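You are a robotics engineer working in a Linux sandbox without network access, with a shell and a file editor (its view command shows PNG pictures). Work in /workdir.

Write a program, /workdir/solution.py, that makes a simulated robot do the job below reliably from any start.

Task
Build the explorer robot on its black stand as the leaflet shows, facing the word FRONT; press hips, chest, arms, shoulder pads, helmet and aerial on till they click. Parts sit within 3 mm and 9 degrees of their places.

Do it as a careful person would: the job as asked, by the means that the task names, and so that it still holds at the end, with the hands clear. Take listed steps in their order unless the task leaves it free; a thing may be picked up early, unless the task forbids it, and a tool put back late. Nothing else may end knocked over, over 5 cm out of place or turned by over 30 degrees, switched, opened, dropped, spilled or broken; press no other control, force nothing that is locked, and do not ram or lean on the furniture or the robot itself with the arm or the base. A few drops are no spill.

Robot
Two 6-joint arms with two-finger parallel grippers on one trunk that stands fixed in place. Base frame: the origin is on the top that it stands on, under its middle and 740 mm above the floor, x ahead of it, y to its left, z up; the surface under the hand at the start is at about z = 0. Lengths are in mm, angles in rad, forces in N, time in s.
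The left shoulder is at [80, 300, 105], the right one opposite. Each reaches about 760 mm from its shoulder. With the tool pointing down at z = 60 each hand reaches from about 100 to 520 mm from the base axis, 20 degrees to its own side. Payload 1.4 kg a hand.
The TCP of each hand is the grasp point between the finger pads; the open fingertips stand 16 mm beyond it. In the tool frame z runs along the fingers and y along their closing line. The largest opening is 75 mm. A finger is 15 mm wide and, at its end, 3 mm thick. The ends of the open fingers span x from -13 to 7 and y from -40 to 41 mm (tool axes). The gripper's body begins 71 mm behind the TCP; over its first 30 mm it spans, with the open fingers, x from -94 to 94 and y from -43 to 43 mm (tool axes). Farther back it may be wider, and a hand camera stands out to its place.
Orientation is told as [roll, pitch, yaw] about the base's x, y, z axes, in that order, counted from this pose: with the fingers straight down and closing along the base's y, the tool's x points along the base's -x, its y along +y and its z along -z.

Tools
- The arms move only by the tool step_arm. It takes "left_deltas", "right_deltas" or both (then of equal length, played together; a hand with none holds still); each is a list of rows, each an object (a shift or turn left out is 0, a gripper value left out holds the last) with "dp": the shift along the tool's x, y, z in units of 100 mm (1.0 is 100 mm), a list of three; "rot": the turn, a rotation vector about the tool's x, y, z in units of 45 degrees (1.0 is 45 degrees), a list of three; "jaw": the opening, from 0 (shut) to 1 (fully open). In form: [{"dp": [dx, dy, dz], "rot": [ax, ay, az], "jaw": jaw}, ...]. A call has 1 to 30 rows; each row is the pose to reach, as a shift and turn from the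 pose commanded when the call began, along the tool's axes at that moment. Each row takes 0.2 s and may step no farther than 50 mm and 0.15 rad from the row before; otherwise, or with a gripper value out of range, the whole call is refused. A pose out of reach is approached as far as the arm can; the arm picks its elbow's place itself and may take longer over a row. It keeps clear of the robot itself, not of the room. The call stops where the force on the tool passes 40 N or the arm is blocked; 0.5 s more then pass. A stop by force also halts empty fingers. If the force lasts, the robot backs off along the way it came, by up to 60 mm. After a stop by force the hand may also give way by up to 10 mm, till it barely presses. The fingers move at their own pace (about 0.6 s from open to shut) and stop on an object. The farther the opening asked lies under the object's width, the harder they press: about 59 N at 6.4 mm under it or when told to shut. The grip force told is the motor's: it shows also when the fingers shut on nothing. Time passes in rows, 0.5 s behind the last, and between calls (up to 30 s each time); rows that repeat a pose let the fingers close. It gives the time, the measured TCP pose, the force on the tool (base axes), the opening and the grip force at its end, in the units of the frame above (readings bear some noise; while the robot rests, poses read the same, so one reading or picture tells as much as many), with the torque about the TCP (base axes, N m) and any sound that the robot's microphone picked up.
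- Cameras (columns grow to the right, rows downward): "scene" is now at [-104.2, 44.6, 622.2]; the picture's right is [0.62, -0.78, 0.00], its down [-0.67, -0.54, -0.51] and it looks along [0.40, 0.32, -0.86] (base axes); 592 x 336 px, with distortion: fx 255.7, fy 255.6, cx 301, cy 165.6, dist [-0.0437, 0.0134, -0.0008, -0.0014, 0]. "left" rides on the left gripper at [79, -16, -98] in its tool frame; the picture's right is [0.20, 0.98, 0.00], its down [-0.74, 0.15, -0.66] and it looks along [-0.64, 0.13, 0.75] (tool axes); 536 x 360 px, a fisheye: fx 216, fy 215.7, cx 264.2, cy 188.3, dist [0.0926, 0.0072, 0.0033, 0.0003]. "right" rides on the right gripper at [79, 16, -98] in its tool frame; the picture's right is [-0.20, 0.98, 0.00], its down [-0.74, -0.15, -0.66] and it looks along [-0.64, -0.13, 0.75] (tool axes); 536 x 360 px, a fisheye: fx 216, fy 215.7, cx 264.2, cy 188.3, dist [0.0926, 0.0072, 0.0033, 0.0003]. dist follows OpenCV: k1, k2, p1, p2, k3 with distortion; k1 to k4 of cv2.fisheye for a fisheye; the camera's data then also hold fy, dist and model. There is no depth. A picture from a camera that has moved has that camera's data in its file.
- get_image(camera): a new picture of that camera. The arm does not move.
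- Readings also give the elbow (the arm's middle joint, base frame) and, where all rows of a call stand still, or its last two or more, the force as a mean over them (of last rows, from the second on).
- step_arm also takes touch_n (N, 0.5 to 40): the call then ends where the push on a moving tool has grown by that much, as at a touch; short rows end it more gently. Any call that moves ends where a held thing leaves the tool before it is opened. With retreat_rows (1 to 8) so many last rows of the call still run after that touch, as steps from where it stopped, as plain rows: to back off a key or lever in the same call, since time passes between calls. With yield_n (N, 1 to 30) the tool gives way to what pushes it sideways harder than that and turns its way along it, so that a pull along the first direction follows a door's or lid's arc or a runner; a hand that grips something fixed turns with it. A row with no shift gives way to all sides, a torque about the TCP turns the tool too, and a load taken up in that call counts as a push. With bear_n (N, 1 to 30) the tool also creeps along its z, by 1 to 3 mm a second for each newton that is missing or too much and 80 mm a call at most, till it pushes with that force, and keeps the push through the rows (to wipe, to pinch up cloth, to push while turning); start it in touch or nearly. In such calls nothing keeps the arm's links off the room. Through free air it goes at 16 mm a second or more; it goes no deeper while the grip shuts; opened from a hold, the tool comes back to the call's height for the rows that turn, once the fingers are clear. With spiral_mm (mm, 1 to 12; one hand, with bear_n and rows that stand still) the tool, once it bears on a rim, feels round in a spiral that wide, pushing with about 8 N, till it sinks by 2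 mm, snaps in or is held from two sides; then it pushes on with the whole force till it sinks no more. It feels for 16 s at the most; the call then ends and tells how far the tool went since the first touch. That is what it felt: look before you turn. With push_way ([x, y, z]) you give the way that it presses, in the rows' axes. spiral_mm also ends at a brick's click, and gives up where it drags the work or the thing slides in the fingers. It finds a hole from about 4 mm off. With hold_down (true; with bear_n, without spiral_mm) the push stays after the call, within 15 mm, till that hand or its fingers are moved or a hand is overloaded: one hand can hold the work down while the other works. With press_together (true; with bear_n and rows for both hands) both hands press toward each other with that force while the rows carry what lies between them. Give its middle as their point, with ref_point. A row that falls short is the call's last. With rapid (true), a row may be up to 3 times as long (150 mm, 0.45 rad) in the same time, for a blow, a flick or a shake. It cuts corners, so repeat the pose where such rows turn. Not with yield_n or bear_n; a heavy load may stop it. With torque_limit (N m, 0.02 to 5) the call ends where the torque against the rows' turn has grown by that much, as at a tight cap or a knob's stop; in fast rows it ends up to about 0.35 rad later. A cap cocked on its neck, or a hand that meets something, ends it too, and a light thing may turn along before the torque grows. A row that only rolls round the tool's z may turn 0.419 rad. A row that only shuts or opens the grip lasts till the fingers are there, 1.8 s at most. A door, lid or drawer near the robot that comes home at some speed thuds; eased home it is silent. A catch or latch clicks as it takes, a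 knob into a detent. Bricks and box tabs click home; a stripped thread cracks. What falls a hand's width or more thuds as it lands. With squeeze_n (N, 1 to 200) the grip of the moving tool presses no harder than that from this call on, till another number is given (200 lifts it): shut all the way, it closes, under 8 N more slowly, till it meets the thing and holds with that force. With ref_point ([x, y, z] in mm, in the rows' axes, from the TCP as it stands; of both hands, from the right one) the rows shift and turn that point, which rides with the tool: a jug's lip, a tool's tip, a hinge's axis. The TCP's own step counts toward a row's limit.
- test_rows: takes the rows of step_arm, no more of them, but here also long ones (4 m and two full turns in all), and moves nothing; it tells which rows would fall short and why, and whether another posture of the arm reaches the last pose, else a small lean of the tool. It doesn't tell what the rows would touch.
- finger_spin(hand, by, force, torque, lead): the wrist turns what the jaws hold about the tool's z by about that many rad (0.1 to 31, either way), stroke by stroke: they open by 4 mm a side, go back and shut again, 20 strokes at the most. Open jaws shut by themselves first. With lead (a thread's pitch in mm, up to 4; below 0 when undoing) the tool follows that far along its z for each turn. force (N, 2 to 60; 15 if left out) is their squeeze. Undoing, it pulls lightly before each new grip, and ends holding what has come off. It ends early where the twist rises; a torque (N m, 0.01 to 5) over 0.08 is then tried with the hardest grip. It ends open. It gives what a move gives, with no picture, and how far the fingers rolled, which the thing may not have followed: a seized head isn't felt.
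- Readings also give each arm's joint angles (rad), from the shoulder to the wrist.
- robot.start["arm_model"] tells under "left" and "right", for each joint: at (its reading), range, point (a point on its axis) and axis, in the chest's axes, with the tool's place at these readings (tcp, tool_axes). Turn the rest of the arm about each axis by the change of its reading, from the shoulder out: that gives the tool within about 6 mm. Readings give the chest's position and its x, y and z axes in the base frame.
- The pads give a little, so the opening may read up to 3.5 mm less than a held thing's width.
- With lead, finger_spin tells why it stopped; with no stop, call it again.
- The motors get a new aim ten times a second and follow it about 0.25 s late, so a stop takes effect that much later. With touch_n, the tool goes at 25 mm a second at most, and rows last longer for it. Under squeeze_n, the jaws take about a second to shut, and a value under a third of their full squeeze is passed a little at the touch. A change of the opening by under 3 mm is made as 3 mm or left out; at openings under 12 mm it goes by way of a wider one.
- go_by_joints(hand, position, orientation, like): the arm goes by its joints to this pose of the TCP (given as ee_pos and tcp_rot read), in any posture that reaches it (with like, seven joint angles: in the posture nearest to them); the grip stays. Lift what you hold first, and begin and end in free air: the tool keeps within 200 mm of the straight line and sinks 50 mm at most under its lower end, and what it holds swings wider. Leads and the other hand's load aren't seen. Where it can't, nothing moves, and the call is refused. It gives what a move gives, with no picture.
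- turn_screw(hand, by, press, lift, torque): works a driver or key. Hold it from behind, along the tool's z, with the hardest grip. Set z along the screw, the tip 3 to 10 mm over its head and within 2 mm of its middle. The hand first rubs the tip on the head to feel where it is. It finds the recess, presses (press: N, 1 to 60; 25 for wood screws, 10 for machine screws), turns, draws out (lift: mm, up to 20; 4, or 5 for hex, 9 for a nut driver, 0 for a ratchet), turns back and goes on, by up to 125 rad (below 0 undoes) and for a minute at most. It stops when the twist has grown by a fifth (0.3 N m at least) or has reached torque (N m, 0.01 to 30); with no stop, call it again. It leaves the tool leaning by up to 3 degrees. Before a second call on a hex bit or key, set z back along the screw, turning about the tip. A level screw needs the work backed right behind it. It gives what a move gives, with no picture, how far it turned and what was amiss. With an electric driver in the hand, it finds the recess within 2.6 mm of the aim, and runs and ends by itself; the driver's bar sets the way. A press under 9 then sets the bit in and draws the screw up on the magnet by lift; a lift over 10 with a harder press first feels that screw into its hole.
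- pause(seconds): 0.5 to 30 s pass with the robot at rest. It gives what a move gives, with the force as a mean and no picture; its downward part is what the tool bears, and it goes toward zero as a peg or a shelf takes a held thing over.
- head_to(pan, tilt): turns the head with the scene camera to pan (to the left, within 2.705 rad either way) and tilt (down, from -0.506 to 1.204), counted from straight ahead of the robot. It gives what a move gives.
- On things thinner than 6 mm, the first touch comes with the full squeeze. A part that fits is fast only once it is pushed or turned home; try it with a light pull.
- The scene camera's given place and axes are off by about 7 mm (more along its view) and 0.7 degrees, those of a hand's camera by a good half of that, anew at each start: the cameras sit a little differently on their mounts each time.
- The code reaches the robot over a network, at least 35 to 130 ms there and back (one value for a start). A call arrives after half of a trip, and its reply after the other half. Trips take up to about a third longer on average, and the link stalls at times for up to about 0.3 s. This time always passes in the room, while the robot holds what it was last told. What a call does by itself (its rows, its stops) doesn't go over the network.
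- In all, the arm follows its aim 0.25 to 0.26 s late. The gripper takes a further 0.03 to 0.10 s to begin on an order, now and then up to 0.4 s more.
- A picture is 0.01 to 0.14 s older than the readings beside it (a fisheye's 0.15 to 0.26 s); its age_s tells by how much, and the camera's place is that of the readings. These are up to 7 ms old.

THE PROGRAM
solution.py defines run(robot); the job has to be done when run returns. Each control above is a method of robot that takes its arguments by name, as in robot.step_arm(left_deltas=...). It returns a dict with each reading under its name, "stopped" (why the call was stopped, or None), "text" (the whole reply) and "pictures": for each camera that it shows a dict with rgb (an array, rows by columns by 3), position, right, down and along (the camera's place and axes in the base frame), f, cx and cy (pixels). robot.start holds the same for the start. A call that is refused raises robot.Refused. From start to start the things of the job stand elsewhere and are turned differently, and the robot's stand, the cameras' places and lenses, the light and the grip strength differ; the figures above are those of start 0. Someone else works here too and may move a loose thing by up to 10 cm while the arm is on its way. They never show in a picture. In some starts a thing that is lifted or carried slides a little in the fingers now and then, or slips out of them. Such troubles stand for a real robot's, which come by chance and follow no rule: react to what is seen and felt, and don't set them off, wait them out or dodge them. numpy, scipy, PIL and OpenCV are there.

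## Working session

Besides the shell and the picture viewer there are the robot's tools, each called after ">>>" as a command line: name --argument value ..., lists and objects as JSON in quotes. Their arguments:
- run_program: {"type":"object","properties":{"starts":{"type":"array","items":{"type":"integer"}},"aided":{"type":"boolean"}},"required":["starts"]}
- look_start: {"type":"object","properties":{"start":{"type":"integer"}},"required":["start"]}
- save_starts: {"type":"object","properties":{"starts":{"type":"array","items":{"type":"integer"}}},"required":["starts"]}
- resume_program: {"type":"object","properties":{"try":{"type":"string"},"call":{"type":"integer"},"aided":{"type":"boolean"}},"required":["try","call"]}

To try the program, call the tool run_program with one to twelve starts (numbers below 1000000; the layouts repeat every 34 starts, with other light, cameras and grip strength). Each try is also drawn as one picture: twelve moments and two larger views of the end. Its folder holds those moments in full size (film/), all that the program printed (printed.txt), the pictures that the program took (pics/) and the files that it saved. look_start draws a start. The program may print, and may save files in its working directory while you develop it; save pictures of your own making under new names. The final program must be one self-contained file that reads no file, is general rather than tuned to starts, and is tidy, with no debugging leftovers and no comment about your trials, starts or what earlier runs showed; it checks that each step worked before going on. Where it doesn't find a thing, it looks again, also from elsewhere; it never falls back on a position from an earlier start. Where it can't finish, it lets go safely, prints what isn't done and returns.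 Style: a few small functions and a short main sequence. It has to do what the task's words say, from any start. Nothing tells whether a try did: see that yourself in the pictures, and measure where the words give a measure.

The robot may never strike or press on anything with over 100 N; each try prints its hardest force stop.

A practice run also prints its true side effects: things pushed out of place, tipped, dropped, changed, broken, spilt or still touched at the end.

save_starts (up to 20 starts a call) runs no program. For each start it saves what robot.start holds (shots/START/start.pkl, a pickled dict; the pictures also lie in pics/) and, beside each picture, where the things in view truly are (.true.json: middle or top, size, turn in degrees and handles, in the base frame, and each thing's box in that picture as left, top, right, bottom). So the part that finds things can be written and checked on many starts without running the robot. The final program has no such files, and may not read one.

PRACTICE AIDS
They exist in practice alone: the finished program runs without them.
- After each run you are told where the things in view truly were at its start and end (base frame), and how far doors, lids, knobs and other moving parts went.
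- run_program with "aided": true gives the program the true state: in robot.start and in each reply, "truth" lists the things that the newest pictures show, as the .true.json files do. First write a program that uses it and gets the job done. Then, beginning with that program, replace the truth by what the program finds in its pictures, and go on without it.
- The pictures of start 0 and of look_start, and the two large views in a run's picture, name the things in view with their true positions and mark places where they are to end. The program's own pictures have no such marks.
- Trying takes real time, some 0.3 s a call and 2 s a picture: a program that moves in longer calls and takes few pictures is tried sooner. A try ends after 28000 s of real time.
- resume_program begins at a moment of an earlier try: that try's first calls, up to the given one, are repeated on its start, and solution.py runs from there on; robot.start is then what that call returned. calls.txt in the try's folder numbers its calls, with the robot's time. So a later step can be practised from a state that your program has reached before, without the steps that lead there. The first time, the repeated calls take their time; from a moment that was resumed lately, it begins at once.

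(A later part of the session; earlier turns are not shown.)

```bash
cd /workdir; cat parts.py plan.py bench.py
```

```text
from fit import *

RACK_HOLES = np.array([(0, -32, 4), (0, 32, 4)])
SLANT = [unit(X + Y), unit(X - Y)]

class Kind:
    """A sort of part: its shape, and where it can be gripped as (point, closing axis, width, drawback)."""

    def __init__(self, name, solids, grips=(), turns=1, mouth=0, lean=0):
        self.name, self.shape, self.grips, self.turns = name, Shape(*solids), grips, turns
        self.mouth, self.round = np.array([0, 0, mouth]), turns > 4
        self.lean = moved(np.eye(4), np.r_[0, 0, 0, 0, lean, 0], self.mouth)
        self.spins = [pose(rz(2 * np.pi * k / turns)) for k in range(turns)]
        self.paints = np.setdiff1d(self.shape.paint, [HOLE])

    @cached_property
    def inside(self):
        """Points that fill the part."""
        points = np.random.default_rng(0).uniform(self.shape.low, self.shape.high, (20000, 3))
        return points[self.shape.gap(np.eye(4), points) < 0]

    @cached_property
    def skin(self):
        """Points just under its surface."""
        points = np.random.default_rng(0).uniform(self.shape.low, self.shape.high, (40000, 3))
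        return points[np.abs(self.shape.gap(np.eye(4), points) + .5) < .5][:900]

    @cached_property
    def centre(self):
        return self.inside.mean(0) * ([0, 0, 1] if self.round else 1)

    def tilted(self, T, axis):
        """The part, resting at T, tilted about an axis by most of what would tip it over."""
        poses = [moved(T, np.r_[0 * Z, axis * a], apply(T, self.centre)) for a in np.radians(range(0, 72, 3))]
        rises = [-apply(U, self.shape.points)[:, 2].min() for U in poses]
        k = int(.75 * np.argmax(np.diff(rises, append=-9) < 0))
        return lifted(poses[k], rises[k])

    @cached_property
    def rests(self):
        """The poses in which it can lie on the table, each with how far it may tip from there."""
        shape, centre, found = self.shape, self.centre, []
        for normal in ConvexHull(shape.points).equations[:, :3]:
            R = Rot.align_vectors([-Z], [normal])[0].as_matrix()
            points = (shape.points - centre) @ R.T
            height = -points[:, 2].min()
            foot = ConvexHull(points[points[:, 2] < .4 - height, :2], qhull_options="QJ")
            lean = -foot.equations[:, 2].max() / height
            if lean > .02:
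                found.append((-lean, len(found), pose(R, (0, 0, height) - R @ centre * Z)))
        rests = []
        for lean, _, T in sorted(found):
            if all(T[2, :3] @ S[:3, :3] @ U[2, :3] < .965 for U, _ in rests for S in self.spins):
                rests.append((T, -lean))
        return rests

class Thing:
    def __init__(self, kind, T):
        self.kind, self.shape, self.pose = kind, kind.shape, T

    @property
    def middle(self):
        return apply(self.pose, self.shape.middle)

    @property
    def upright(self):
        return self.pose[2, 2] > .97

    @property
    def freedom(self):
        """How firmly a fit is held to the thing's pose: one that lies, or stands in a hole, may lean."""
        return STANDING if self.upright and self.pose[2, 3] < 2 else LEANING

def socket(z, width):
    return "hole", block(z, z + .05, width, width)

def bore(z, width, **at):
    return "hole", rod(z, z + .05, width, **at)

def arm_kind(name, s):
    x = s * 18.2
    return Kind(name, [("white", block(63, 75, 17, 16.6, x=s * .5)), ("white", block(18, 75, 18, 18, 1.4, x=x)),
                       ("white", block(0, 18, 20, 45, 3.3, x=x, y=-11.5)), ("grey", block(0, 22, 20, 20, 2.6, x=x, y=-44)),
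                       socket(75, 7.9), bore(22, 8.6, x=x, y=-44)],
                [((s * 6, 0, 68), Y, 18, 0), ((x, 0, 62), Y, 18, 1), ((s * 9.6, 0, 69), X, 35, 1), ((x, 0, 40), Y, 18, 4)], mouth=63, lean=-s * .06)

BOOT = Kind("boot", [("purple", block(0, 8.8, 28, 44, 3, y=-4) + ring(16, 24, 26, 2.5, y=1)),
                     ("grey", block(0, 4.8, 22, 9.3, 2, y=-29.4) + ring(8.8, 22, 3.2, 1.5, y=-27.8)), socket(16, 10.3)],
            [((0, 0, 7), X, 28, 0), ((0, -8, 6), Y, 52, 8)])
KNEE = [(s * w / 2, y, z) for z, w, out in ((24, 9, -15), (33, 17.5, -20.6), (43.6, 12.4, -15.7)) for y in (out, -11.5) for s in (-1, 1)]
SHIN = Kind("shin", [("white", ring(0, 28, 29, 4) + ring(15.5, 28, 31, 4, y=1) + ring(44, 22.3, 23.4, 3.2)), ("purple", KNEE), socket(44, 10.3)],
            [((0, 0, 14), X, 28, 0), ((0, 1, 12), Y, 31, 6)])
THIGH = Kind("thigh", [("grey", ring(0, 22, 22, 4) + ring(18, 26, 26, 4) + ring(36, 22, 22, 4)), socket(36, 10.3)],
             [((0, 0, 18), X, 26, 0), ((0, 0, 18), Y, 26, 0)], 4)
HIPS = Kind("hips", [("white", block(0, 12, 68, 28, 4) + ring(20, 58.5, 26.4, 4)), ("white", peg(20, 50, 11.6, 2.5)),
                     ("orange", block(2, 16.5, 15.6, 6, y=-14.6))],
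            [((0, -1.8, 10), Y, 31.6, 0), ((0, 0, 33), X, 11.6, 1), ((0, 0, 33), Y, 11.6, 1)])
WAIST = Kind("waist", [("black", ring(0, 30, 22, 4) + ring(8, 34, 26, 4) + ring(16, 30, 22, 4)), socket(16, 12.3)],
             [((0, 0, 8), X, 34, 0), ((0, 0, 8), Y, 26, 0)], 2)
CHEST = Kind("chest", [("purple", ring(0, 45.5, 30, 4) + ring(26, 60, 36, 5, y=-1) + ring(46, 56, 30, 5)), ("grey", peg(46, 58, 9.6, 2.4)),
                       ("white", block(20, 35.5, 23.5, 6, y=-18.1)), ("grey", block(6, 12, 24, 28, y=30)), ("grey", peg(12, 24.5, 7.2, 2.5, y=32.3))]
             + [("grey", solid) for s in (-1, 1) for solid in (block(14, 30, 19, 20, x=s * 36.8), peg(30, 53.7, 7.1, 2.4, x=s * 39))],
             [((0, -2, 30), Y, 38, 0), ((0, 0, 55), X, 9.6, 3), ((0, 0, 55), Y, 9.6, 3), ((38, 0, 24), Y, 20, 6), ((-38, 0, 24), Y, 20, 6),
              ((0, 34, 9), X, 24, 6), ((0, 0, 5), X, 51, 8)])
RIGHT_ARM, LEFT_ARM = arm_kind("right arm", -1), arm_kind("left arm", 1)
PAD = Kind("shoulder pad", [("orange", block(0, 10, 20, 28, 3) + ring(16, 14.3, 18.5, 3))],
           [((0, 0, 7), X, 20, 0), ((0, 0, 7), Y, 28, 0), ((0, 0, 10.5), X, 20, 8), ((0, 0, 12), X, 20, 12)], 2)
BACKPACK = Kind("backpack", [("grey", block(0, 22, 59, 24, 4)), bore(22, 16.8, x=18), bore(22, 16.8, x=-18)],
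                [((0, 0, 14), X, 59, 0), ((0, 0, 14), Y, 24, 0), ((0, 6, 16), X, 59, 1), ((0, -6, 16), X, 59, 1)], 2)
TANK = Kind("tank", [("blue", disc(0, 13.5) + rod(1.3, 36.2, 16) + disc(42.2, 9.2)), ("grey", rod(42.2, 46, 5))], [((0, 0, 32), X, 16, 0), ((0, 0, 23), Z, 46, 6)], 24)
HELMET = Kind("helmet", [("white", ring(0, 24.3, 24.3, 4.3) + block(8, 23, 32, 30, 4.7) + ring(30, 22.4, 22.4, 4.4)), ("white", peg(30, 38.4, 6.1, 2)),
                         ("visor", block(11.2, 20, 22, 5, y=-14.6))],
              [((0, 0, 15), X, 32, 0), ((0, -1, 15), Y, 32, 0)] + [((0, 0, 15), axis, 37.2, 4) for axis in SLANT])
RODS = [[(s * x, y, z) for x, z in ((8.2, 7.6), (5.6, 10), (23.9, 24.8), (21.3, 27.4)) for y in (-2.1, 2.1)] for s in (-1, 1)]
AERIAL = Kind("aerial", [("orange", block(0, 13.6, 16, 16, 2))] + [("orange", solid) for solid in RODS],
              [((0, 0, 8), Y, 16, 0), ((0, 0, 14.5), Y, 16, 1), ((0, 0, 24.8), X, 47.8, 12)], 2)
CLOTH = Shape(("green", [(x, y, z) for y in (-.5, .5) for x, z in ((4, 63), (4, 86), (32, 74.5))]))
FLAG = Kind("flag", [("grey", rod(0, 88, 8)), *CLOTH.solids],
            [((0, 0, 76), rz(a) @ Y, 8, 6 * abs(a)) for a in np.radians(range(-30, 31, 10))]
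            + [((0, 0, 30), rz(a) @ Y, 8, 2) for a in np.radians(range(0, 180, 30))]
            + [((0, y, z), X, 8, 3) for y in (-2, 2) for z in (32, 44)])
LANTERN = Kind("lantern", [("black", rod(0, 26.7, 7.8)), ("yellow", rod(26.7, 44, 14)), ("yellow", disc(44, 14) + rod(52.4, 57, 22))],
               [((0, 0, 36), X, 14, 1), ((0, 0, 55), X, 22, 0)], 24)
STAND = Kind("stand", [("black", ring(0, 132, 96, 17, y=-4) + ring(16, 124.4, 88.4, 15, y=-4))] + [("grey", peg(16, 124.2, 9.5, 3, x=x)) for x in (-21, 21)])
LEAFLET = Kind("leaflet", [("white", [(x, y, z) for x in (-210, 210) for y, z in ((-96, 0), (96, 0), (50, 265), (45, 265))])])
RACK = Kind("rack", [("black", block(0, 20, 28, 96, 3)), bore(20, 9.4, y=32), bore(20, 9.4, y=-32)], turns=2)

# The leaflet's steps: the part's kind, the step that carries it (None: the stand), its seat on that,
# how far above the seat it begins to engage, and whether it clicks.
STEPS = [(BOOT, None, (-21, 0, 16), 108, False), (BOOT, None, (21, 0, 16), 108, False),
         (SHIN, None, (-21, 0, 32), 92, False), (SHIN, None, (21, 0, 32), 92, False),
         (THIGH, None, (-21, 0, 76), 48, False), (THIGH, None, (21, 0, 76), 48, False),
         (HIPS, None, (0, 0, 112.5), 11.7, True), (WAIST, 6, (0, 0, 19.6), 30.4, False), (CHEST, 6, (0, 0, 36), 14, True),
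         (RIGHT_ARM, 8, (-39, 0, -32), 22.7, True), (LEFT_ARM, 8, (39, 0, -32), 22.7, True),
         (PAD, 8, (-39, 0, 43), 10.7, True), (PAD, 8, (39, 0, 43), 10.7, True),
         (BACKPACK, 8, (0, 32.3, 12), 12.5, False), (TANK, 13, (-18, 0, 6), 16, False), (TANK, 13, (18, 0, 6), 16, False),
         (HELMET, 8, (0, 0, 46), 12, True), (AERIAL, 16, (0, 0, 30), 8.4, True),
         (LANTERN, 10, (18.2, -44, 4), 18, False), (FLAG, 9, (-18.2, -44, 4), 18, False)]
from arm import *


def distance(a, A, b, B, far):
    """The gap between two shapes, told up to far."""
    if np.linalg.norm(apply(A, a.middle) - apply(B, b.middle)) > a.radius + b.radius + far:
        return far
    for one, T, two, U in ((a, A, b, B), (b, B, a, A)):
        dots = apply(inv(U) @ T, one.dots)
        dots = dots[((dots > two.low - far) & (dots < two.high + far)).all(1)]
        if len(dots):
            far = min(far, two.gap(np.eye(4), dots).min())
    return far

def clearance(arm, q, width, obstacles, held=None, far=8.0, floor=0.0):
    """How near the arm at these joint angles, and what it holds (shape, pose in the tool), come to the table and the obstacles.

    From parts that are high up on the figure, all but the fingers have to keep some millimetres more."""
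    T = arm.tool(q)
    balls, radii = links(q)
    balls = apply(arm.cal.trunk(), balls)
    bodies = lambda spare: [(gripper(round(width), spare), T), (wrist(spare), T)] + ([(held[0], T @ held[1])] if held else [])
    gap = min(far, *[apply(U, shape.points)[:, 2].min() + floor for shape, U in bodies(0)])
    for other, V in obstacles:
        spare = 6 if V[2, 3] > 70 else 0
        if other is not BODY and (np.linalg.norm(balls - apply(V, other.middle), axis=1) - radii).min() < other.radius + far + spare:
            gap = min(gap, (other.gap(V, balls) - radii).min() - spare)
        for shape, U in bodies(spare):
            gap = min(gap, distance(shape, U, other, V, max(gap, 0)))
        if gap < 0:
            break
    return gap

def route(arm, goal, width, obstacles, held=None):
    """Corners of a free way in joint space from where the arm is to goal, or None."""
    ends = [(arm.tool(q), clearance(arm, q, width, obstacles, held, 20)) for q in (arm.q, goal)]

    def free(a, b):
        n = int(np.abs(b - a) @ SWEEP / 12.5) + 1
        for k in np.random.default_rng(0).permutation(n) + .5:
            q = a + (b - a) * k / n
            need = min([room] + [gap - 3 + caution * np.linalg.norm(difference(arm.tool(q), T) * [1, 1, 1, 100, 100, 100]) for T, gap in ends])
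            if (need < room or k % 2 < 1) and clearance(arm, q, width, obstacles, held, need + .1) < need:
                return False
        return True

    rng = np.random.default_rng(1)
    about = lambda q, spread: np.clip(q + rng.normal(0, spread, 6), LIMITS[:, 0] + .06, LIMITS[:, 1] - .06)
    for (room, caution), attempt in itertools.product(((20, .15), (11, .05)), range(100)):
        height = (0, 90, 130, 180, 240, 300, 360)[attempt] if attempt < 7 else rng.uniform(100, 380)
        way = [arm.q, raised(arm.q, height), raised(goal, height), goal]
        if attempt >= 7 and attempt % 3 == 0:
            way[1:3] = way[1:2] * rng.integers(2) + [about((way[1] + way[2]) / 2, .25)] + way[2:3] * rng.integers(2)
        elif attempt >= 7 and attempt % 3 == 1:
            way[2:3] = raised(beside := about(goal, .08), height), beside
        elif attempt >= 7:
            way[1:2] = (beside := about(arm.q, .08)), raised(beside, height)
        if all(free(a, b) for a, b in zip(way, way[1:])):
            for k in range(len(way) - 2, 0, -1):
                if free(way[k - 1], way[k + 1]):
                    del way[k]
            return way[1:]

class Grasp:
    """The tool's pose in a part's frame."""

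    def __init__(self, kind, G, width, drawback):
        self.kind, self.G, self.width, self.drawback = kind, G, width, drawback

    @cached_property
    def fits(self):
        """Whether the hand keeps clear of the rest of the part; a flag's cloth may be turned aside a little."""
        near = lambda shape: distance(shape, self.G, self.kind.shape, np.eye(4), 5)
        shut, ajar = (self.width + extra for extra in ((6, 16) if self.kind is FLAG else (1, 10)))
        return near(gripper(round(shut))) > -.2 and near(gripper(round(ajar))) > 2.5 and near(WRIST) > 4

@lru_cache(None)
def grasps(kind):
    found = []
    for point, axis, width, drawback in kind.grips:
        for y in (axis, -axis)[:1 if kind.round else 2]:
            for lean in np.radians(range(0, 360, 4)):
                z = turn(y * lean) @ (X if y[2] else -Z)
                for depth, cost in ((3, 0), (8, 1), (11.5, 5)):
                    G = pose(np.array([np.cross(y, z), y, z]).T, point - z * depth)
                    rise = max(0, 2.5 - apply(G, gripper(20).points[:16])[:, 2].min())
                    rise *= rise < 12 and z[2] < -.2
                    found.append(Grasp(kind, lifted(G, rise), width, drawback + cost + rise / 5))
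    return found

def comfort(arm, poses):
    """How awkward each of these tool poses is for the arm and its camera."""
    q, up = ik(inv(arm.cal.trunk()) @ poses) - arm.cal.x[:6], poses[:, 2]
    lowest = (up[:, :3] @ np.vstack([gripper(20).points[:16], WRIST.points[:8]]).T).min(1) + up[:, 3]
    lean, room = np.degrees(np.arctan2(-up[:, 0], -up[:, 2])), margin(q)
    cost = ((lean - 30) / 20) ** 2 + 6 * np.abs(up[:, 1]) + 3 * np.maximum(0, 1 - room / .3) + 6 * np.maximum(0, q[:, 2] - 2.4)
    cost += np.maximum(0, 55 - up @ LENS[:, 3]) / 10 + (q[:, 5] / 1.6) ** 2 + 2 * np.maximum(0, 2.5 - lowest)
    possible = (room > .06) & (lowest > 0) & (up[:, 2] < -.2) & (np.abs(up[:, 1]) < .5) & (up[:, 0] < .8)
    return np.where(possible, cost + arm.dislike(poses), np.inf)

def way_out(arm, T, width, obstacles, need, length=40):
    """A pose to which the open hand can draw back straight from T, or None."""
    back = -T[:3, 2]
    for way in (back, unit(back + [0, 0, 1]), np.array([0, 0, 1.]), unit(back * [1, 1, .2])):
        end = pose(p=way * length) @ T
        path = [arm.joints(U) for U in between(T, end, 14)]
        if all(margin(q) > .04 and clearance(arm, q, width, obstacles, far=need + .1, floor=2) > need for q in path):
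            return end

def way_clear(arm, obstacles):
    """Joint angles a short way off, in the direction in which the hand gets clear of things best."""
    J = jac(arm.q) * np.array([1, 1, 1, 60, 60, 60])[:, None]
    ways = unit(np.random.default_rng(0).normal(size=(120, 6)) * [1, 1, 1, .3, .3, .3]) * 35
    ends = np.clip(arm.q + ways @ J @ np.linalg.inv(J.T @ J + 100 * np.eye(6)), LIMITS[:, 0] + .04, LIMITS[:, 1] - .04)
    return max(ends, key=lambda end: sum(clearance(arm, q, arm.width, obstacles, far=15) for q in np.linspace(arm.q, end, 5)[1:]))
from plan import *

def about_base(azimuth, radius, z, pitch, twist=0, roll=0):
    return pose(tool(azimuth, pitch, roll) @ rz(np.radians(twist)), rz(np.radians(azimuth)) @ [radius, 0, 0] + [60, 300, z])

# Tool poses about the arm's base from which its camera sees the whole work area.
SURVEY = np.array([(8, 290, 185, 14, 0, 0), (-12, 250, 185, 12, 10, 0), (-38, 240, 185, 12, -10, 8), (-62, 300, 170, 10, 15, -8),
                   (-72, 190, 140, 0, 0, 0), (-45, 140, 130, 0, -20, 0), (-5, 150, 135, 0, -30, 10), (28, 250, 180, 12, -25, 0),
                   (34, 400, 180, 20, -30, -10), (22, 480, 195, 34, 0, 0), (6, 440, 200, 30, 15, 8), (-20, 360, 205, 22, 45, 0)])

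@dataclass
class Seat:
    """A part's place on the thing that takes it."""
    kind: Kind
    support: Thing
    offset: tuple
    entry: float
    click: bool
    facing: Thing
    yaw: float = 0.0

    def turned(self, step):
        """This seat; for the flag, whose rod fits any way round, then also turned more and more, by so many degrees."""
        return [replace(self, yaw=np.radians(a)) for a in (sorted(range(-180, 180, step), key=abs) if self.kind is FLAG else [0])]

    def at(self, height=0.0):
        """The part's pose so high above its place; within the play of its peg it faces as the stand does."""
        T = self.support.pose @ pose(p=self.offset)
        return lifted(T @ pose(rz(np.clip(difference(self.facing.pose, T)[5], -.07, .07) + self.yaw)), height)

    def height_of(self, thing):
        """How high above this place a thing is that has started on its peg or in its hole; else None."""
        x, y, z = apply(inv(self.at()) @ thing.pose, self.kind.mouth) - self.kind.mouth
        return z if thing.kind is self.kind and thing.upright and np.hypot(x, y) < 5 and -15 < z < self.entry - 3 else None

class Bench:
    """What stands where, and the arm's ways between it."""

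    def __init__(self, robot):
        self.arm, self.dice = Arm(robot), np.random.default_rng(0)
        self.things, self.built, self.held, self.in_hand, self.stale = [], [], None, None, False

    def all(self, kind):
        return [t for t in self.things if t.kind is kind]

    def loose(self):
        return [t for t in self.things if t.kind.grips and t not in self.built and t is not self.held]

    def on_table(self, thing):
        return apply(thing.pose, thing.shape.points)[:, 2].min() < 2.5

    def seat(self):
        """The place of the next part, or of the last when all are on."""
        kind, support, *fit = STEPS[min(len(self.built), len(STEPS) - 1)]
        stand = self.all(STAND)[0]
        return Seat(kind, stand if support is None else self.built[support], *fit, stand)

    def bearing(self, point):
        """Azimuth (degrees) and distance of a point from the arm's base."""
        x, y, _ = apply(inv(self.arm.cal.trunk()), point) - BASE
        return np.degrees(np.arctan2(y, x)), np.hypot(x, y)

    def obstacles(self, *but):
        things = [(t.shape, t.pose) for t in self.things if t not in but and t is not self.held]
        trunk = self.arm.cal.trunk()
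        return things + [(OTHER_HAND, trunk @ read_pose(self.arm.reply, "right")), (BODY, trunk)]

    def near(self, thing, pics):
        return in_the_way(self.obstacles(thing), thing.shape, thing.pose, pics)

    def way(self, T, opening=None):
        """Corners of a free way to a tool pose, or None."""
        arm, load = self.arm, self.held and (self.held.shape, self.in_hand)
        arm.fix = np.eye(4)
        return route(arm, arm.joints(T), max(arm.width, opening or 0), self.obstacles(), load) if margin(arm.joints(T)) > 0 else None

    def travel(self, T, opening=None):
        arm, way = self.arm, self.way(T, opening)
        if way is None:
            raise Trouble("no free way")
        path = []
        for a, b in zip([arm.q] + way, way):
            n = int(np.abs(b - a) @ SWEEP / 45) + 1
            path += [a + (b - a) * k / n for k in range(1, n + 1)]
        arm.follow(path, opening)
        if arm.strays():
            note("  STRAYS", arm.q - arm.aim)
            arm.take_over()
            arm.follow(way[-1:])

    def look(self):
        """A picture; where it shows bare table in a thing's place, the bench is marked for a new survey."""
        pic = self.arm.look()
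        for thing in self.loose():
            uv, _, _, area = pixels_over(pic, thing.shape, thing.pose, 200)
            if len(uv) * area > 200 and np.median(likeness(sample(pic.tints, uv)[:, None], np.array([MAT, WOOD]), 1).max(1)) > .6:
                note("  gone?", thing.kind.name, len(uv) * area)
                self.stale = True
        return pic

    def first_survey(self):
        """Calibrates the arm on the mat, and finds the things."""
        arm, pics = self.arm, []
        arm.follow([raised(arm.q, height) for height in (140, 160, 180)], rest=0)
        for k, place in enumerate(SURVEY):
            with suppress(Trouble):
                arm.follow([ik(about_base(*place))], (50, 25, 8, 35, 75)[k % 5])
                pics.append(arm.snap())
        self.take_stock(arm.calibrate(pics), False)

    def survey(self, pics, anew=None):
        """Looks over the work area again, from other places than before, adding to these pictures. One kind may be sought anew."""
        arm, places = self.arm, SURVEY + np.eye(6)[0] * sum(self.bearing(stand.middle)[0] + 8 for stand in self.all(STAND))
        nearer = lambda place: np.linalg.norm(about_base(*place)[:3, 3] - arm.tool()[:3, 3])
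        for place in np.roll(places, -np.argmin([nearer(place) for place in places]), 0):
            for _ in range(12):
                T = arm.cal.trunk() @ about_base(*place + self.dice.uniform(-1, 1, 6) * [10, 50, 25, 8, 25, 10])
                q = arm.joints(T)
                if margin(q) > .05 and clearance(arm, q, OPEN, self.obstacles(), far=31) > 30:
                    with suppress(Trouble):
                        self.travel(T, self.dice.choice([5, 40, OPEN]))
                        pics.append(arm.look())
                    break
        self.things = [t for t in self.things if t.kind is not anew or t in self.built]
        self.take_stock(pics, True)

    def take_stock(self, pics, fallen, doubted=()):
        """Keeps the things that the pictures still show in their places (all but the doubted, if some are), and looks for the others."""
        if not pics:
            raise Trouble("there is no free place to look from")
        self.stale, was, stood = False, self.things, [t.pose for t in self.all(STAND)]
        self.things = list(self.built)
        scene = Scene(pics, self.obstacles())
        for thing in was:
            if thing not in self.built and thing not in doubted and (doubted or thing.kind is LEAFLET or scene.confirms(thing, was)):
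                self.things.append(scene.add(thing))
        self.things += [] if self.all(STAND) else scene.find([STAND], 80, 6) or [t for t in was if t.kind is STAND]
        if not self.all(STAND):
            return
        stand, seat = self.all(STAND)[0], self.seat()
        if stood:
            self.carry_along(stand, stood[0])
        self.things += [] if self.all(LEAFLET) else scene.find_leaflet(stand)
        if fallen and not doubted and seat.kind in self.missing():
            self.things += scene.find_among(seat.kind, [seat.at(height) for height in np.arange(0, seat.entry, 3)])
        self.things += scene.find([kind for kind in self.missing() if kind not in (LEAFLET, FLAG, LANTERN)], fallen=fallen)
        for rack, kind in itertools.product(self.all(RACK), [kind for kind in (FLAG, LANTERN) if kind in self.missing()]):
            self.things += scene.find_among(kind, [rack.pose @ pose(p=hole) for hole in RACK_HOLES])
        if fallen:
            self.things += scene.find([kind for kind in self.missing() if kind.grips], 16, 12, True)
        for thing in self.loose():
            if thing.upright and thing not in was:
                period = 2 * np.pi / thing.kind.turns
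                thing.pose = thing.pose @ pose(rz(period * np.rint(difference(stand.pose, thing.pose)[5] / period)))
        note("found", len(self.things), "missing", [kind.name for kind in self.missing()], [(t.kind.name, *t.pose[:2, 3].round().tolist(), t.pose[2, :3].round(1).tolist()) for t in self.things if fallen and t not in was])

    def carry_along(self, stand, stood):
        """If the stand has been moved from where it stood, what is built on it has gone with it."""
        stand.pose = stand.pose @ pose(rz(np.pi * (stand.pose[:3, 0] @ stood[:3, 0] < 0)))
        if np.linalg.norm(difference(stand.pose, stood) * [1, 1, 1, 50, 50, 50]) > 5:
            for thing in self.built:
                thing.pose = stand.pose @ inv(stood) @ thing.pose

    def missing(self):
        kinds = [STAND, LEAFLET, RACK] + [step[0] for step in STEPS]
        for thing in self.things:
            kinds.remove(thing.kind)
        return kinds
```

```bash
cd /workdir; cat arm.py kin.py; cat t99.py; cat t112.py; cat devrun.py
```

```text
from scene import *

STIFFNESS = np.array([90, 90, 90, 10, 10, 10]) * 1e3
OPEN = 75.0

class Trouble(Exception):
    """A step went wrong in a way that calls for a fresh look."""

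def friction(q):
    """How far each joint trails its command; it grows with the weight that the joint bears."""
    return np.array([.0035, .001, .002, .009, .009, .01]) + np.abs(weight_lever(q)) * [0, 4.6e-5, 4.4e-5, 7e-5, 7e-5, 0]

def between(A, B, step=8.0):
    """Poses on the straight way from A (left out) to B."""
    d = difference(B, A)
    n = int(max(np.linalg.norm(d[:3]) / step, np.linalg.norm(d[3:]) * 150 / step)) + 1
    return [shifted(A, d * k / n) for k in range(1, n + 1)]

def raised(q, height):
    """Joint angles with the tool brought up to a height, leaning as it must."""
    goal = np.r_[fk(q)[:2, 3], height]
    for _ in range(12 if height > fk(q)[2, 3] else 0):
        J, e = jac(q), goal - fk(q)[:3, 3]
        free = np.diag(np.clip(np.minimum(q - LIMITS[:, 0], LIMITS[:, 1] - q) * 4 - .3, .01, 1))
        A = np.vstack([J[:3], J[3:] * 40]) @ free
        d = free @ np.linalg.solve(A.T @ A + 300 * np.eye(6), A.T @ np.r_[e * 40 / max(40, np.linalg.norm(e)), 0, 0, 0])
        q = np.clip(q + d, LIMITS[:, 0] + .05, LIMITS[:, 1] - .05)
    return q

class Arm:
    """The left arm: moves in joint space with its friction allowed for, and knows from the mat where it truly is."""

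    def __init__(self, robot):
        self.robot, self.mat, self.fix = robot, None, np.eye(4)
        self.snaps, self.pops, self.shunned = 0, 0, []
        self.read(robot.start)
        self.cal = Calibration(inv(read_pose(robot.start)) @ Picture(robot.start["pictures"]["left"]).told)
        self.opening, self.side, self.sag = OPEN, np.zeros(6), np.array([0, 0, .005, -.002, 0, 0])
        self.take_over()

    def listen(self, reply):
        """Counts the clicks of joints that go home, and the pops of those that come apart."""
        heard = reply.get("heard") or ""
        self.snaps, self.pops = self.snaps + heard.count("snap"), self.pops + heard.count("pop")
        return reply

    def read(self, reply):
        self.reply, self.q, self.width = self.listen(reply), ik(read_pose(reply)), reply["left_width"]
        if np.isnan(self.q).any():
            self.q = np.delete(reply["left_joint angles"], 2)

    def take_over(self):
        """Makes the present pose the commanded one, so that later rows count from a known pose."""
        self.aim = self.q.copy()
        T = fk(self.aim)
        with suppress(self.robot.Refused):
            self.read(self.robot.go_by_joints(hand="left", position=T[:3, 3].tolist(),
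                                              orientation=Rot.from_matrix(T[:3, :3] @ DOWN).as_euler("xyz").tolist()))

    def send(self, aims, opening=None, **how):
        """Commands joint angles, one row each."""
        rows = [self.aim]
        for aim in aims:
            aim, last = np.clip(aim, LIMITS[:, 0] + .003, LIMITS[:, 1] - .003), rows[-1]
            for n in range(1, 99):
                poses = [fk(last + (aim - last) * k / n) for k in range(n + 1)]
                steps = np.array([difference(a, b) for a, b in zip(poses, poses[1:])])
                gentle = min(aim[2], last[2]) > .65 or abs(aim[2] - last[2]) < .035 * n
                if gentle and np.linalg.norm(steps[:, :3], axis=1).max() < 48 and np.linalg.norm(steps[:, 3:], axis=1).max() < .145:
                    break
            rows += [last + (aim - last) * k / n for k in range(1, n + 1)]
        self.opening = self.opening if opening is None else float(np.clip(opening, 0, OPEN))
        for first in range(1, len(rows), 30):
            part = rows[first:first + 30]
            deltas = [inv(fk(self.aim)) @ fk(q) for q in part]
            self.read(self.robot.step_arm(left_deltas=[
                {"dp": (D[:3, 3] / 100).tolist(), "rot": (rotvec(D) * 4 / np.pi).tolist(), "jaw": self.opening / OPEN} for D in deltas], **how))
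            self.aim = part[-1]
            why = self.reply["stopped"] or ("reach" in self.reply["text"] and "a pose was out of reach")
            if why:
                self.take_over()
                raise Trouble(why)

    def follow(self, path, opening=None, rest=2, driven=1):
        """Runs through joint angles, the command of each driven joint ahead of it by the friction."""
        aims, last = [], self.q
        for q in path:
            self.side = np.clip(self.side + (q - last) / .002, -1, 1)
            aims.append(q + self.side * friction(q) * driven - self.sag); last = q
        self.send(aims + aims[-1:] * rest, opening)

    def tool(self, q=None):
        return self.fix @ self.cal.tool(self.q if q is None else q, self.side * .01)

    def joints(self, T):
        return self.cal.joints(inv(self.fix) @ T, self.side * .01)

    def slide(self, T, step=8.0, **how):
        """Moves the tool straight to T."""
        path = [self.joints(U) for U in between(self.tool(), T, step)]
        if min(margin(q) for q in path) <= 0:
            raise Trouble("a straight move is out of reach")
        self.follow(path, **how)

    def reach(self, T):
        """Moves the tool straight to T, and makes up for what the fingertips are then off."""
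        self.slide(T)
        for _ in range(2):
            short = apply(T, FINGERTIP) - apply(self.tool(), FINGERTIP)
            note("   short", short)
            if not 2 < np.linalg.norm(short * [1, 1, 1.5]) < 10:
                break
            self.steer(FINGERTIP, [short / 2, short])

    def creep(self, T):
        """Moves the tool straight to T; then the base and the shoulder make up for what the fingertips are off."""
        self.slide(lifted(T, 4), 6)
        for _ in range(7):
            J = self.cal.trunk()[:3, :3] @ jac(self.q, FINGERTIP)[:3] * [1, 1, 0, 0, 0, 0]
            short = np.linalg.pinv(J) @ (apply(T, FINGERTIP) - apply(self.tool(), FINGERTIP))
            way = np.sign(short) * (np.abs(short) > .003)
            if not way.any():
                return
            slip = np.clip(.6 * friction(self.q) - way * (self.aim - self.slack()), 0, .008)
            self.send([self.aim + way * (np.minimum(np.abs(short), .012) + slip)] * 3)

    def strays(self):
        """Whether the arm, in free air, stands farther from its command than friction explains."""
        return self.q[2] > .55 and (np.abs(self.slack() - self.aim) - friction(self.q)).max() > .03

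    def rise(self, height, step=8.0):
        """Lifts the tool straight up; where the arm cannot do so, it leans as it must."""
        T = lifted(self.tool(), height)
        if margin(self.joints(T)) > .02:
            return self.slide(T, step)
        self.follow([raised(self.q, fk(self.q)[2, 3] + height * k / 4) for k in range(1, 5)])

    def slack(self):
        """The command under which every joint stays where it is, in the middle of its friction."""
        return self.q - self.sag

    def steer(self, point, shifts):
        """Carries a point of the tool through small shifts, by the shoulder and two wrist joints alone."""
        driven = np.array([0, 1, 0, 1, 1, 0])
        J = self.cal.trunk()[:3, :3] @ jac(self.q, point)[:3] * driven
        self.follow(self.q + np.array(shifts) @ np.linalg.pinv(J).T, driven=driven)

    def outward(self):
        """The level direction from the arm's base to its hand."""
        return unit((self.tool()[:3, 3] - apply(self.cal.trunk(), BASE)) * [1, 1, 0])

    def push(self, base, point, force):
        """Commands the arm beyond base by as much as it takes to bear on a point with this force."""
        self.send([base + jac(self.q, point)[:3].T @ (force @ self.cal.trunk()[:3, :3]) / STIFFNESS] * 2)

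    def jaw(self, opening, squeeze=200):
        """Moves the fingers with the joints slack; a stretched arm keeps its command, as a new one would move it."""
        self.send([self.slack() if self.q[2] > 1 else self.aim] * (2 if squeeze > 50 else 10), opening, squeeze_n=squeeze)

    def dislike(self, poses):
        """A cost for tool poses like those that have just gone wrong."""
        return sum((4 * np.exp(-(((poses - T) * [6, 6, 6, .03]) ** 2).sum((1, 2)) / 4) for T in self.shunned), np.zeros(len(poses)))

    def holds(self):
        return self.reply["left_gripper_force"] > 15 and self.width > self.opening + 1.5

    def snap(self):
        """A picture with the arm's state."""
        pic = Picture(self.listen(self.robot.get_image(camera="left"))["pictures"]["left"])
        pic.q, pic.push, pic.width, pic.grid = self.q, self.side * .01, self.width, None
        return pic

    def expect(self, pic):
        return self.cal.camera(pic.q, self.cal.terms(pic.q, pic.push))[0]

    def set_pose(self, pic, C):
        pic.pose, pic.tool = C, C @ inv(self.cal.mount())
        pic.blockers = [(gripper(round(pic.width) + 1), pic.tool)]
        tint(pic, self.mat_colour)

    def calibrate(self, pics):
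        """Learns the arm's errors from a round of pictures, the surest first. Gives those whose pose the grid told."""
        seed = max(pics, key=lambda pic: len(ridges(pic)[0]))
        self.mat = find_mat(seed, self.expect(seed))
        self.mat_colour = np.median(np.vstack([pic.rgb[matmask(pic) > 0] for pic in pics]), 0)
        left, done = list(pics), []
        while left:
            for pic in left:
                pic.grid = pic.grid or grid_pose(pic, self.expect(pic), self.mat)
            options = [(unwrap(self.cal, pic, self.mat), pic) for pic in left if pic.grid and (done or pic is seed)]
            options = [(lead, C, pic) for (C, misfit, lead), pic in options if misfit < 100]
            if not options:
                break
            _, C, pic = max(options, key=lambda o: o[0])
            pic.pose = C
            self.cal.learn(pic.q, pic.push, C, pic.grid[1])
            left.remove(pic); done.append(pic)
        self.fit_fingers(pics)
        for pic in done:
            self.set_pose(pic, pic.pose)
        return done

    def look(self):
        """A picture whose pose is taken from the mat's grid where that shows, which also improves the calibration."""
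        pic = self.snap()
        C = self.expect(pic)
        pic.grid = grid_pose(pic, C, self.mat)
        if pic.grid:
            U, misfit, lead = unwrap(self.cal, pic, self.mat)
            pic.info = misfit, lead
            if misfit < 150 and lead > 15:
                cov = pic.grid[1]
                C = shifted(U, cov @ np.linalg.solve(cov + 4 * NOISE, difference(C, U)))
                self.cal.learn(pic.q, pic.push, U, cov)
        self.set_pose(pic, C)
        self.fix = pic.tool @ inv(self.cal.tool(pic.q, pic.push))
        return pic

    def fit_fingers(self, pics):
        """Finds where the camera truly sits on the hand from the fingers in its pictures."""
        views = []
        for pic in pics:
            view = copy.copy(pic); view.pose, view.blockers, view.tints = self.cal.mount0, (), None
            view.own = Shape(*finger_solids(max(pic.width, .1), 4)); views.append(view)
        T = np.eye(4)
        for span in (12, 4):
            T = search(views[0].own, T, views, np.eye(6)[:3], [span] * 3)
        T, share, _ = refine(views[0].own, T, views, np.diag([.01] * 3 + [3e5] * 3))
        self.cal.pin_mount(inv(T) @ self.cal.mount0)
        return share
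import copy
import itertools
from collections import namedtuple
from contextlib import suppress
from dataclasses import dataclass, replace
from functools import cached_property, lru_cache, partial

import cv2
import numpy as np
from scipy.spatial import ConvexHull
from scipy.spatial.transform import Rotation as Rot

# ---------------------------------------------------------------- poses and the left arm's kinematics

X, Y, Z = np.eye(3)
DOWN = np.diag([-1.0, 1.0, -1.0])
BASE, HAND = np.array([60.0, 300, 105]), np.array([-44, 0, -166.25])
SWEEP = np.array([500, 500, 400, 250, 200, 120])  # about how far the hand moves for a radian of each joint
# The elbow is kept off its full stretch, where the arm does not follow its rows.
LIMITS = np.array([[-2.583, 3.019], [-1.536, 2.059], [0.42, 3.054], [-1.536, 1.536], [0.035, 3.107], [-2.059, 2.059]])


def note(*words):
    print(*[np.round(w, 2) if isinstance(w, (float, np.ndarray)) else w for w in words])


def rx(a):
    c, s = np.cos(a), np.sin(a)
    return np.array([[1, 0, 0], [0, c, -s], [0, s, c]])


def ry(a):
    c, s = np.cos(a), np.sin(a)
    return np.array([[c, 0, s], [0, 1, 0], [-s, 0, c]])


def rz(a):
    c, s = np.cos(a), np.sin(a)
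    return np.array([[c, -s, 0], [s, c, 0], [0, 0, 1]])


def pose(R=np.eye(3), p=(0, 0, 0)):
    T = np.eye(4)
    T[:3, :3], T[:3, 3] = R, p
    return T


def inv(T):
    return pose(T[:3, :3].T, -T[:3, :3].T @ T[:3, 3])


def apply(T, points):
    return points @ T[:3, :3].T + T[:3, 3]


def unit(v):
    return v / np.linalg.norm(v, axis=-1, keepdims=True)


def turn(w):
    return Rot.from_rotvec(w).as_matrix()


def rotvec(T):
    return Rot.from_matrix(T[:3, :3]).as_rotvec()


def difference(A, B):
    """The shift and the rotation vector that lead from pose B to pose A."""
    return np.r_[A[:3, 3] - B[:3, 3], rotvec(A[:3, :3] @ B[:3, :3].T)]


def shifted(T, d):
    return pose(turn(d[3:]) @ T[:3, :3], T[:3, 3] + d[:3])


def moved(T, d, pivot):
    return pose(p=pivot + d[:3]) @ pose(turn(d[3:])) @ pose(p=-pivot) @ T


def lifted(T, height):
    return pose(p=(0, 0, height)) @ T


def tool(yaw, lean, roll=0):
    """The tool's axes when it heads towards yaw and leans outward from pointing down (degrees)."""
    return rz(np.radians(yaw)) @ ry(-np.radians(lean)) @ rx(np.radians(roll)) @ DOWN


def chain(q):
    """The tool's pose, and a point and the axis of each joint."""
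    A = rz(-q[0])
    shoulder = BASE + A @ [20, 0, 0]
    elbow = shoulder + A @ ry(q[1]) @ [0, 0, 264]
    wrist = elbow + A @ ry(q[1] + q[2] - np.pi / 2) @ [245, 0, 60]
    B = A @ ry(q[1] + q[2] + q[3] - np.pi)
    knuckle = wrist + B @ [0, 0, -74]
    C = B @ rx(q[4] - np.pi / 2) @ rz(q[5])
    return (pose(C @ DOWN, knuckle + C @ HAND), np.array([BASE, shoulder, elbow, wrist, knuckle, knuckle]),
            np.array([-Z, A[:, 1], A[:, 1], A[:, 1], B[:, 0], C[:, 2]]))


def fk(q):
    return chain(q)[0]


def jac(q, point=np.zeros(3)):
    """How a point of the tool shifts, and the tool turns, with each joint."""
    T, points, axes = chain(q)
    return np.vstack([np.cross(axes, apply(T, point) - points).T, axes.T])


def links(q):
    """Middles and radii of balls that hold the elbow, the forearm and the wrist motors."""
    _, points, axes = chain(q)
    forearm = points[3] - np.outer(np.linspace(0, 245, 9), rz(-q[0]) @ ry(q[1] + q[2] - np.pi / 2) @ X)
    return np.vstack([forearm, points[2], points[4], points[4] + 58 * axes[4]]), np.array([42, 40, 38, 38, 38, 40, 45, 55, 58, 58, 42, 42])


def weight_lever(q):
    """The lever of the hand's weight about each joint."""
    return -jac(q, np.array([-40, 0, -110]))[2]


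def ik(T):
    """Joint angles for a tool pose, or for a list of them; not a number where it is out of reach."""
    C = T[..., :3, :3] @ DOWN
    x, y, z = (T[..., :3, 3] - C @ HAND - BASE).T
    yaw, rows = np.arctan2(y, x), np.moveaxis(C, (-2, -1), (0, 1))
    ahead, side = np.cos(yaw) * rows[0] + np.sin(yaw) * rows[1], np.cos(yaw) * rows[1] - np.sin(yaw) * rows[0]
    pitch, forearm = np.arctan2(ahead[2], rows[2, 2]), np.hypot(245, 60)
    out, up = np.hypot(x, y) + 74 * np.sin(pitch) - 20, z + 74 * np.cos(pitch)
    with np.errstate(invalid="ignore"):
        bend = np.arccos((out ** 2 + up ** 2 - 264 ** 2 - forearm ** 2) / (2 * 264 * forearm))
    shoulder = np.arctan2(out, up) - np.arctan2(forearm * np.sin(bend), 264 + forearm * np.cos(bend))
    elbow = bend + np.arctan2(60, 245)
    return np.array([-yaw, shoulder, elbow, pitch + np.pi - shoulder - elbow, np.arccos(np.clip(side[2], -1, 1)), np.arctan2(side[0], side[1])]).T


def margin(q):
    """How far the joints keep from their stops; below zero where they cannot take these angles."""
    return np.fmax(np.minimum(q - LIMITS[:, 0], LIMITS[:, 1] - q).min(-1), -1)


def read_pose(reply, hand="left"):
    return pose(Rot.from_euler("xyz", reply[f"{hand}_tcp_rot"]).as_matrix() @ DOWN, reply[f"{hand}_ee_pos"])
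"""dry planner from the state 0 of a run: t99.py RUN:start [step]"""
from st import *
import t10
from t10 import Dry
t10.V='-v' in sys.argv
def poke_cost(job,thing):
    arm, corner = job.arm, np.array([FINGER[0][2], 0, FINGER[0][0]])
    top = thing.pose @ pose(p=thing.shape.high * Z)
    for h in (0,180,90,270):
        poses = np.array([top @ pose(tool(h, lean)) @ pose(p=-corner) for lean in range(0, 73, 6)])
        c=comfort(arm, poses) + comfort(arm, lifted(poses, 25))
        print('    poke',h,c.round(1),[round(clearance(arm, arm.joints(lifted(T, 15)), 16, job.obstacles()),1) if k<np.inf else None for T,k in zip(poses,c)])
if __name__=='__main__':
    run,start=map(int,sys.argv[1].split(':')); first=int(sys.argv[2]) if len(sys.argv)>2 and sys.argv[2]!='-v' else 0
    job=state(run,start,first); job.__class__=Dry
    if os.environ.get('OFF'):
        d=float(os.environ['OFF'])-job.arm.cal.x[3]; job.arm.cal.x[3]+=d; job.arm.cal.x[18]+=300*d
    print('stand',job.all(STAND)[0].pose[:3,3],job.bearing(job.all(STAND)[0].middle)); listing(job)
    for step in range(first,20):
        try:
            job.build()

        except Trouble as e:
            print('  FAIL',step,repr(e)); s=job.seat(); t=[t for t in job.loose() if t.kind is s.kind][0]; t.pose=s.at(); job.built.append(t)
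from st import *
import t10
from t10 import Dry
run,start=map(int,sys.argv[1].split(':')); step=int(sys.argv[2])
job=state(run,start,0); job.__class__=Dry; print(job.arm.reply['right_ee_pos'],job.arm.cal.x[:6],job.arm.cal.trunk().round(3))
job=job.imagined(step,None); seat=job.seat(); kind=seat.kind; arm=job.arm
names=[x.kind.name for x in job.things]+['hand','body']; n=0
holds=[(g,S@g.G) for g in grasps(kind) for S in kind.spins]
c=comfort(arm,np.array([seat.at(seat.entry)@G for g,G in holds]))+[g.drawback/2 for g,G in holds]
t=[t for t in job.loose() if t.kind is kind][0]
print(seat.at()[:3,3],(c<99).sum())
for k in np.argsort(c):
    g,G=holds[k]
    if c[k]==np.inf: break
    if not g.fits: continue
    T=seat.at()@G; q=arm.joints(T); w=min(g.width+8,75)
    gaps=[(n,float(round(clearance(arm,q,w,[o],far=12,floor=30),1))) for o,n in zip(job.obstacles(),names)]
    print('%.1f'%c[k],'w %.0f'%g.width,'q',q.round(2),'at',G[:3,3].round(0),'lean',lean(T),[g for g in gaps if g[1]<10],comfort(arm,np.array([seat.at(seat.entry+20)@G])),job.release(t,seat,G,g.width))
    n+=1
    if n>=int(sys.argv[3]): break
import sys, os, json, pickle, time, traceback
sys.path.insert(0,'/workdir')
from job import *
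np.set_printoptions(precision=2,suppress=True,linewidth=200)
KINDS={'purple boot':BOOT,'white shin':SHIN,'grey thigh':THIGH,'black waist':WAIST,'blue air tank':TANK,'grey backpack':BACKPACK,'flag':FLAG,'yellow lantern':LANTERN,
 'white hip block':HIPS,'purple chest':CHEST,'orange shoulder pad':PAD,'white helmet':HELMET,'orange aerial':AERIAL,'figure stand':STAND}
LEAF=LEAFLET
def from_truth(n):
    out=[]
    for t in json.load(open(f'/workdir/runs/007_start{n}/truth.json')):
        k=KINDS.get(t['name'])
        if t['name']=='white arm': k=LEFT_ARM if t['centre'][0]<330 else RIGHT_ARM
        yaw=t['yaw']
        if k is None and t['name']!='leaflet': continue
        if t['name']=='leaflet': k=LEAF; yaw=t['yaw']
        R=rz(np.radians(yaw)); T=pose(R,np.array(t['centre'])-R@k.shape.middle); T[2,3]=t['foot_top_z'][0]
        out.append(Thing(k,T))
        if k is LANTERN: out.append(Thing(RACK,pose(R,[*(np.array(t['centre'])+R@[0,32,0])[:2],0])))
    return out
class Logger:
    def __init__(s,robot): s.r=robot; s.Refused=robot.Refused; s.start=robot.start; s.log=[]
    def __getattr__(s,name):
        f=getattr(s.r,name)
        def g(**kw):
            r=f(**kw); s.log.append((name,kw,{k:v for k,v in r.items() if k!='pictures'})); return r
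        return g
ALL={k.name:k for k in list(globals().values()) if isinstance(k,Kind)}
class Pk(pickle.Pickler):
    def persistent_id(s,o):
        if isinstance(o,Kind): return ('k',o.name)
        if isinstance(o,Shape):
            for k in ALL.values():
                if k.shape is o: return ('s',k.name)
        if isinstance(o,Logger): return ('r',0)
class Un(pickle.Unpickler):
    def persistent_load(s,i): return s.robot if i[0]=='r' else ALL[i[1]] if i[0]=='k' else ALL[i[1]].shape
SHOTS=[]; CUR={}; T0=time.time()
_look=Arm.look
def logged(self):
    job=CUR['job']; p=_look(self); c=copy.copy(p); c.rgb=p.rgb.astype(np.uint8); c.tints=None
    SHOTS.append((c,[(t.kind.name,t.pose.copy()) for t in job.things],job.held and job.held.kind.name,job.in_hand,len(job.arm.robot.log))); return p
Arm.look=logged
def save_state(job,step):
    Pk(open(f'state{step}.pkl','wb')).dump(job); print('%d %s (call %d) wall %d cpu %d'%(step,STEPS[step][0].name,len(job.arm.robot.log)+CUR.get('base',0),time.time()-T0,time.process_time()))
def resume(robot,run,step,base):
    start=os.getcwd().split('_')[-1]
    u=Un(open(f'/workdir/runs/{run:03d}_{start}/state{step}.pkl','rb')); u.robot=Logger(robot); job=CUR['job']=u.load(); CUR['base']=base; return job
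def setup(robot):
    job=CUR['job']=Job(Logger(robot))
    job.first_survey()
    return job
def gauge(job,truth):
    t=next(t for t in truth if t['name']=='figure stand'); R=rz(np.radians(t['yaw'])); T=pose(R,np.array(t['centre'])-R@STAND.shape.middle); T[2,3]=0
    return T@inv(job.all(STAND)[0].pose)
def drive(robot,first=0,last=20,res=None):
    go(resume(robot,*res) if res else setup(robot),first,last)
def go(job,first,last):
    try:
        for step in range(first,last):
            save_state(job,step)
            if not job.complete(step): break
        if last==20: job.leave()
    except Exception: traceback.print_exc(file=sys.stdout)
    finish(job); print(' '*1500)
def finish(job):
    pickle.dump((SHOTS,job.arm.robot.log),open('log.pkl','wb'))
```

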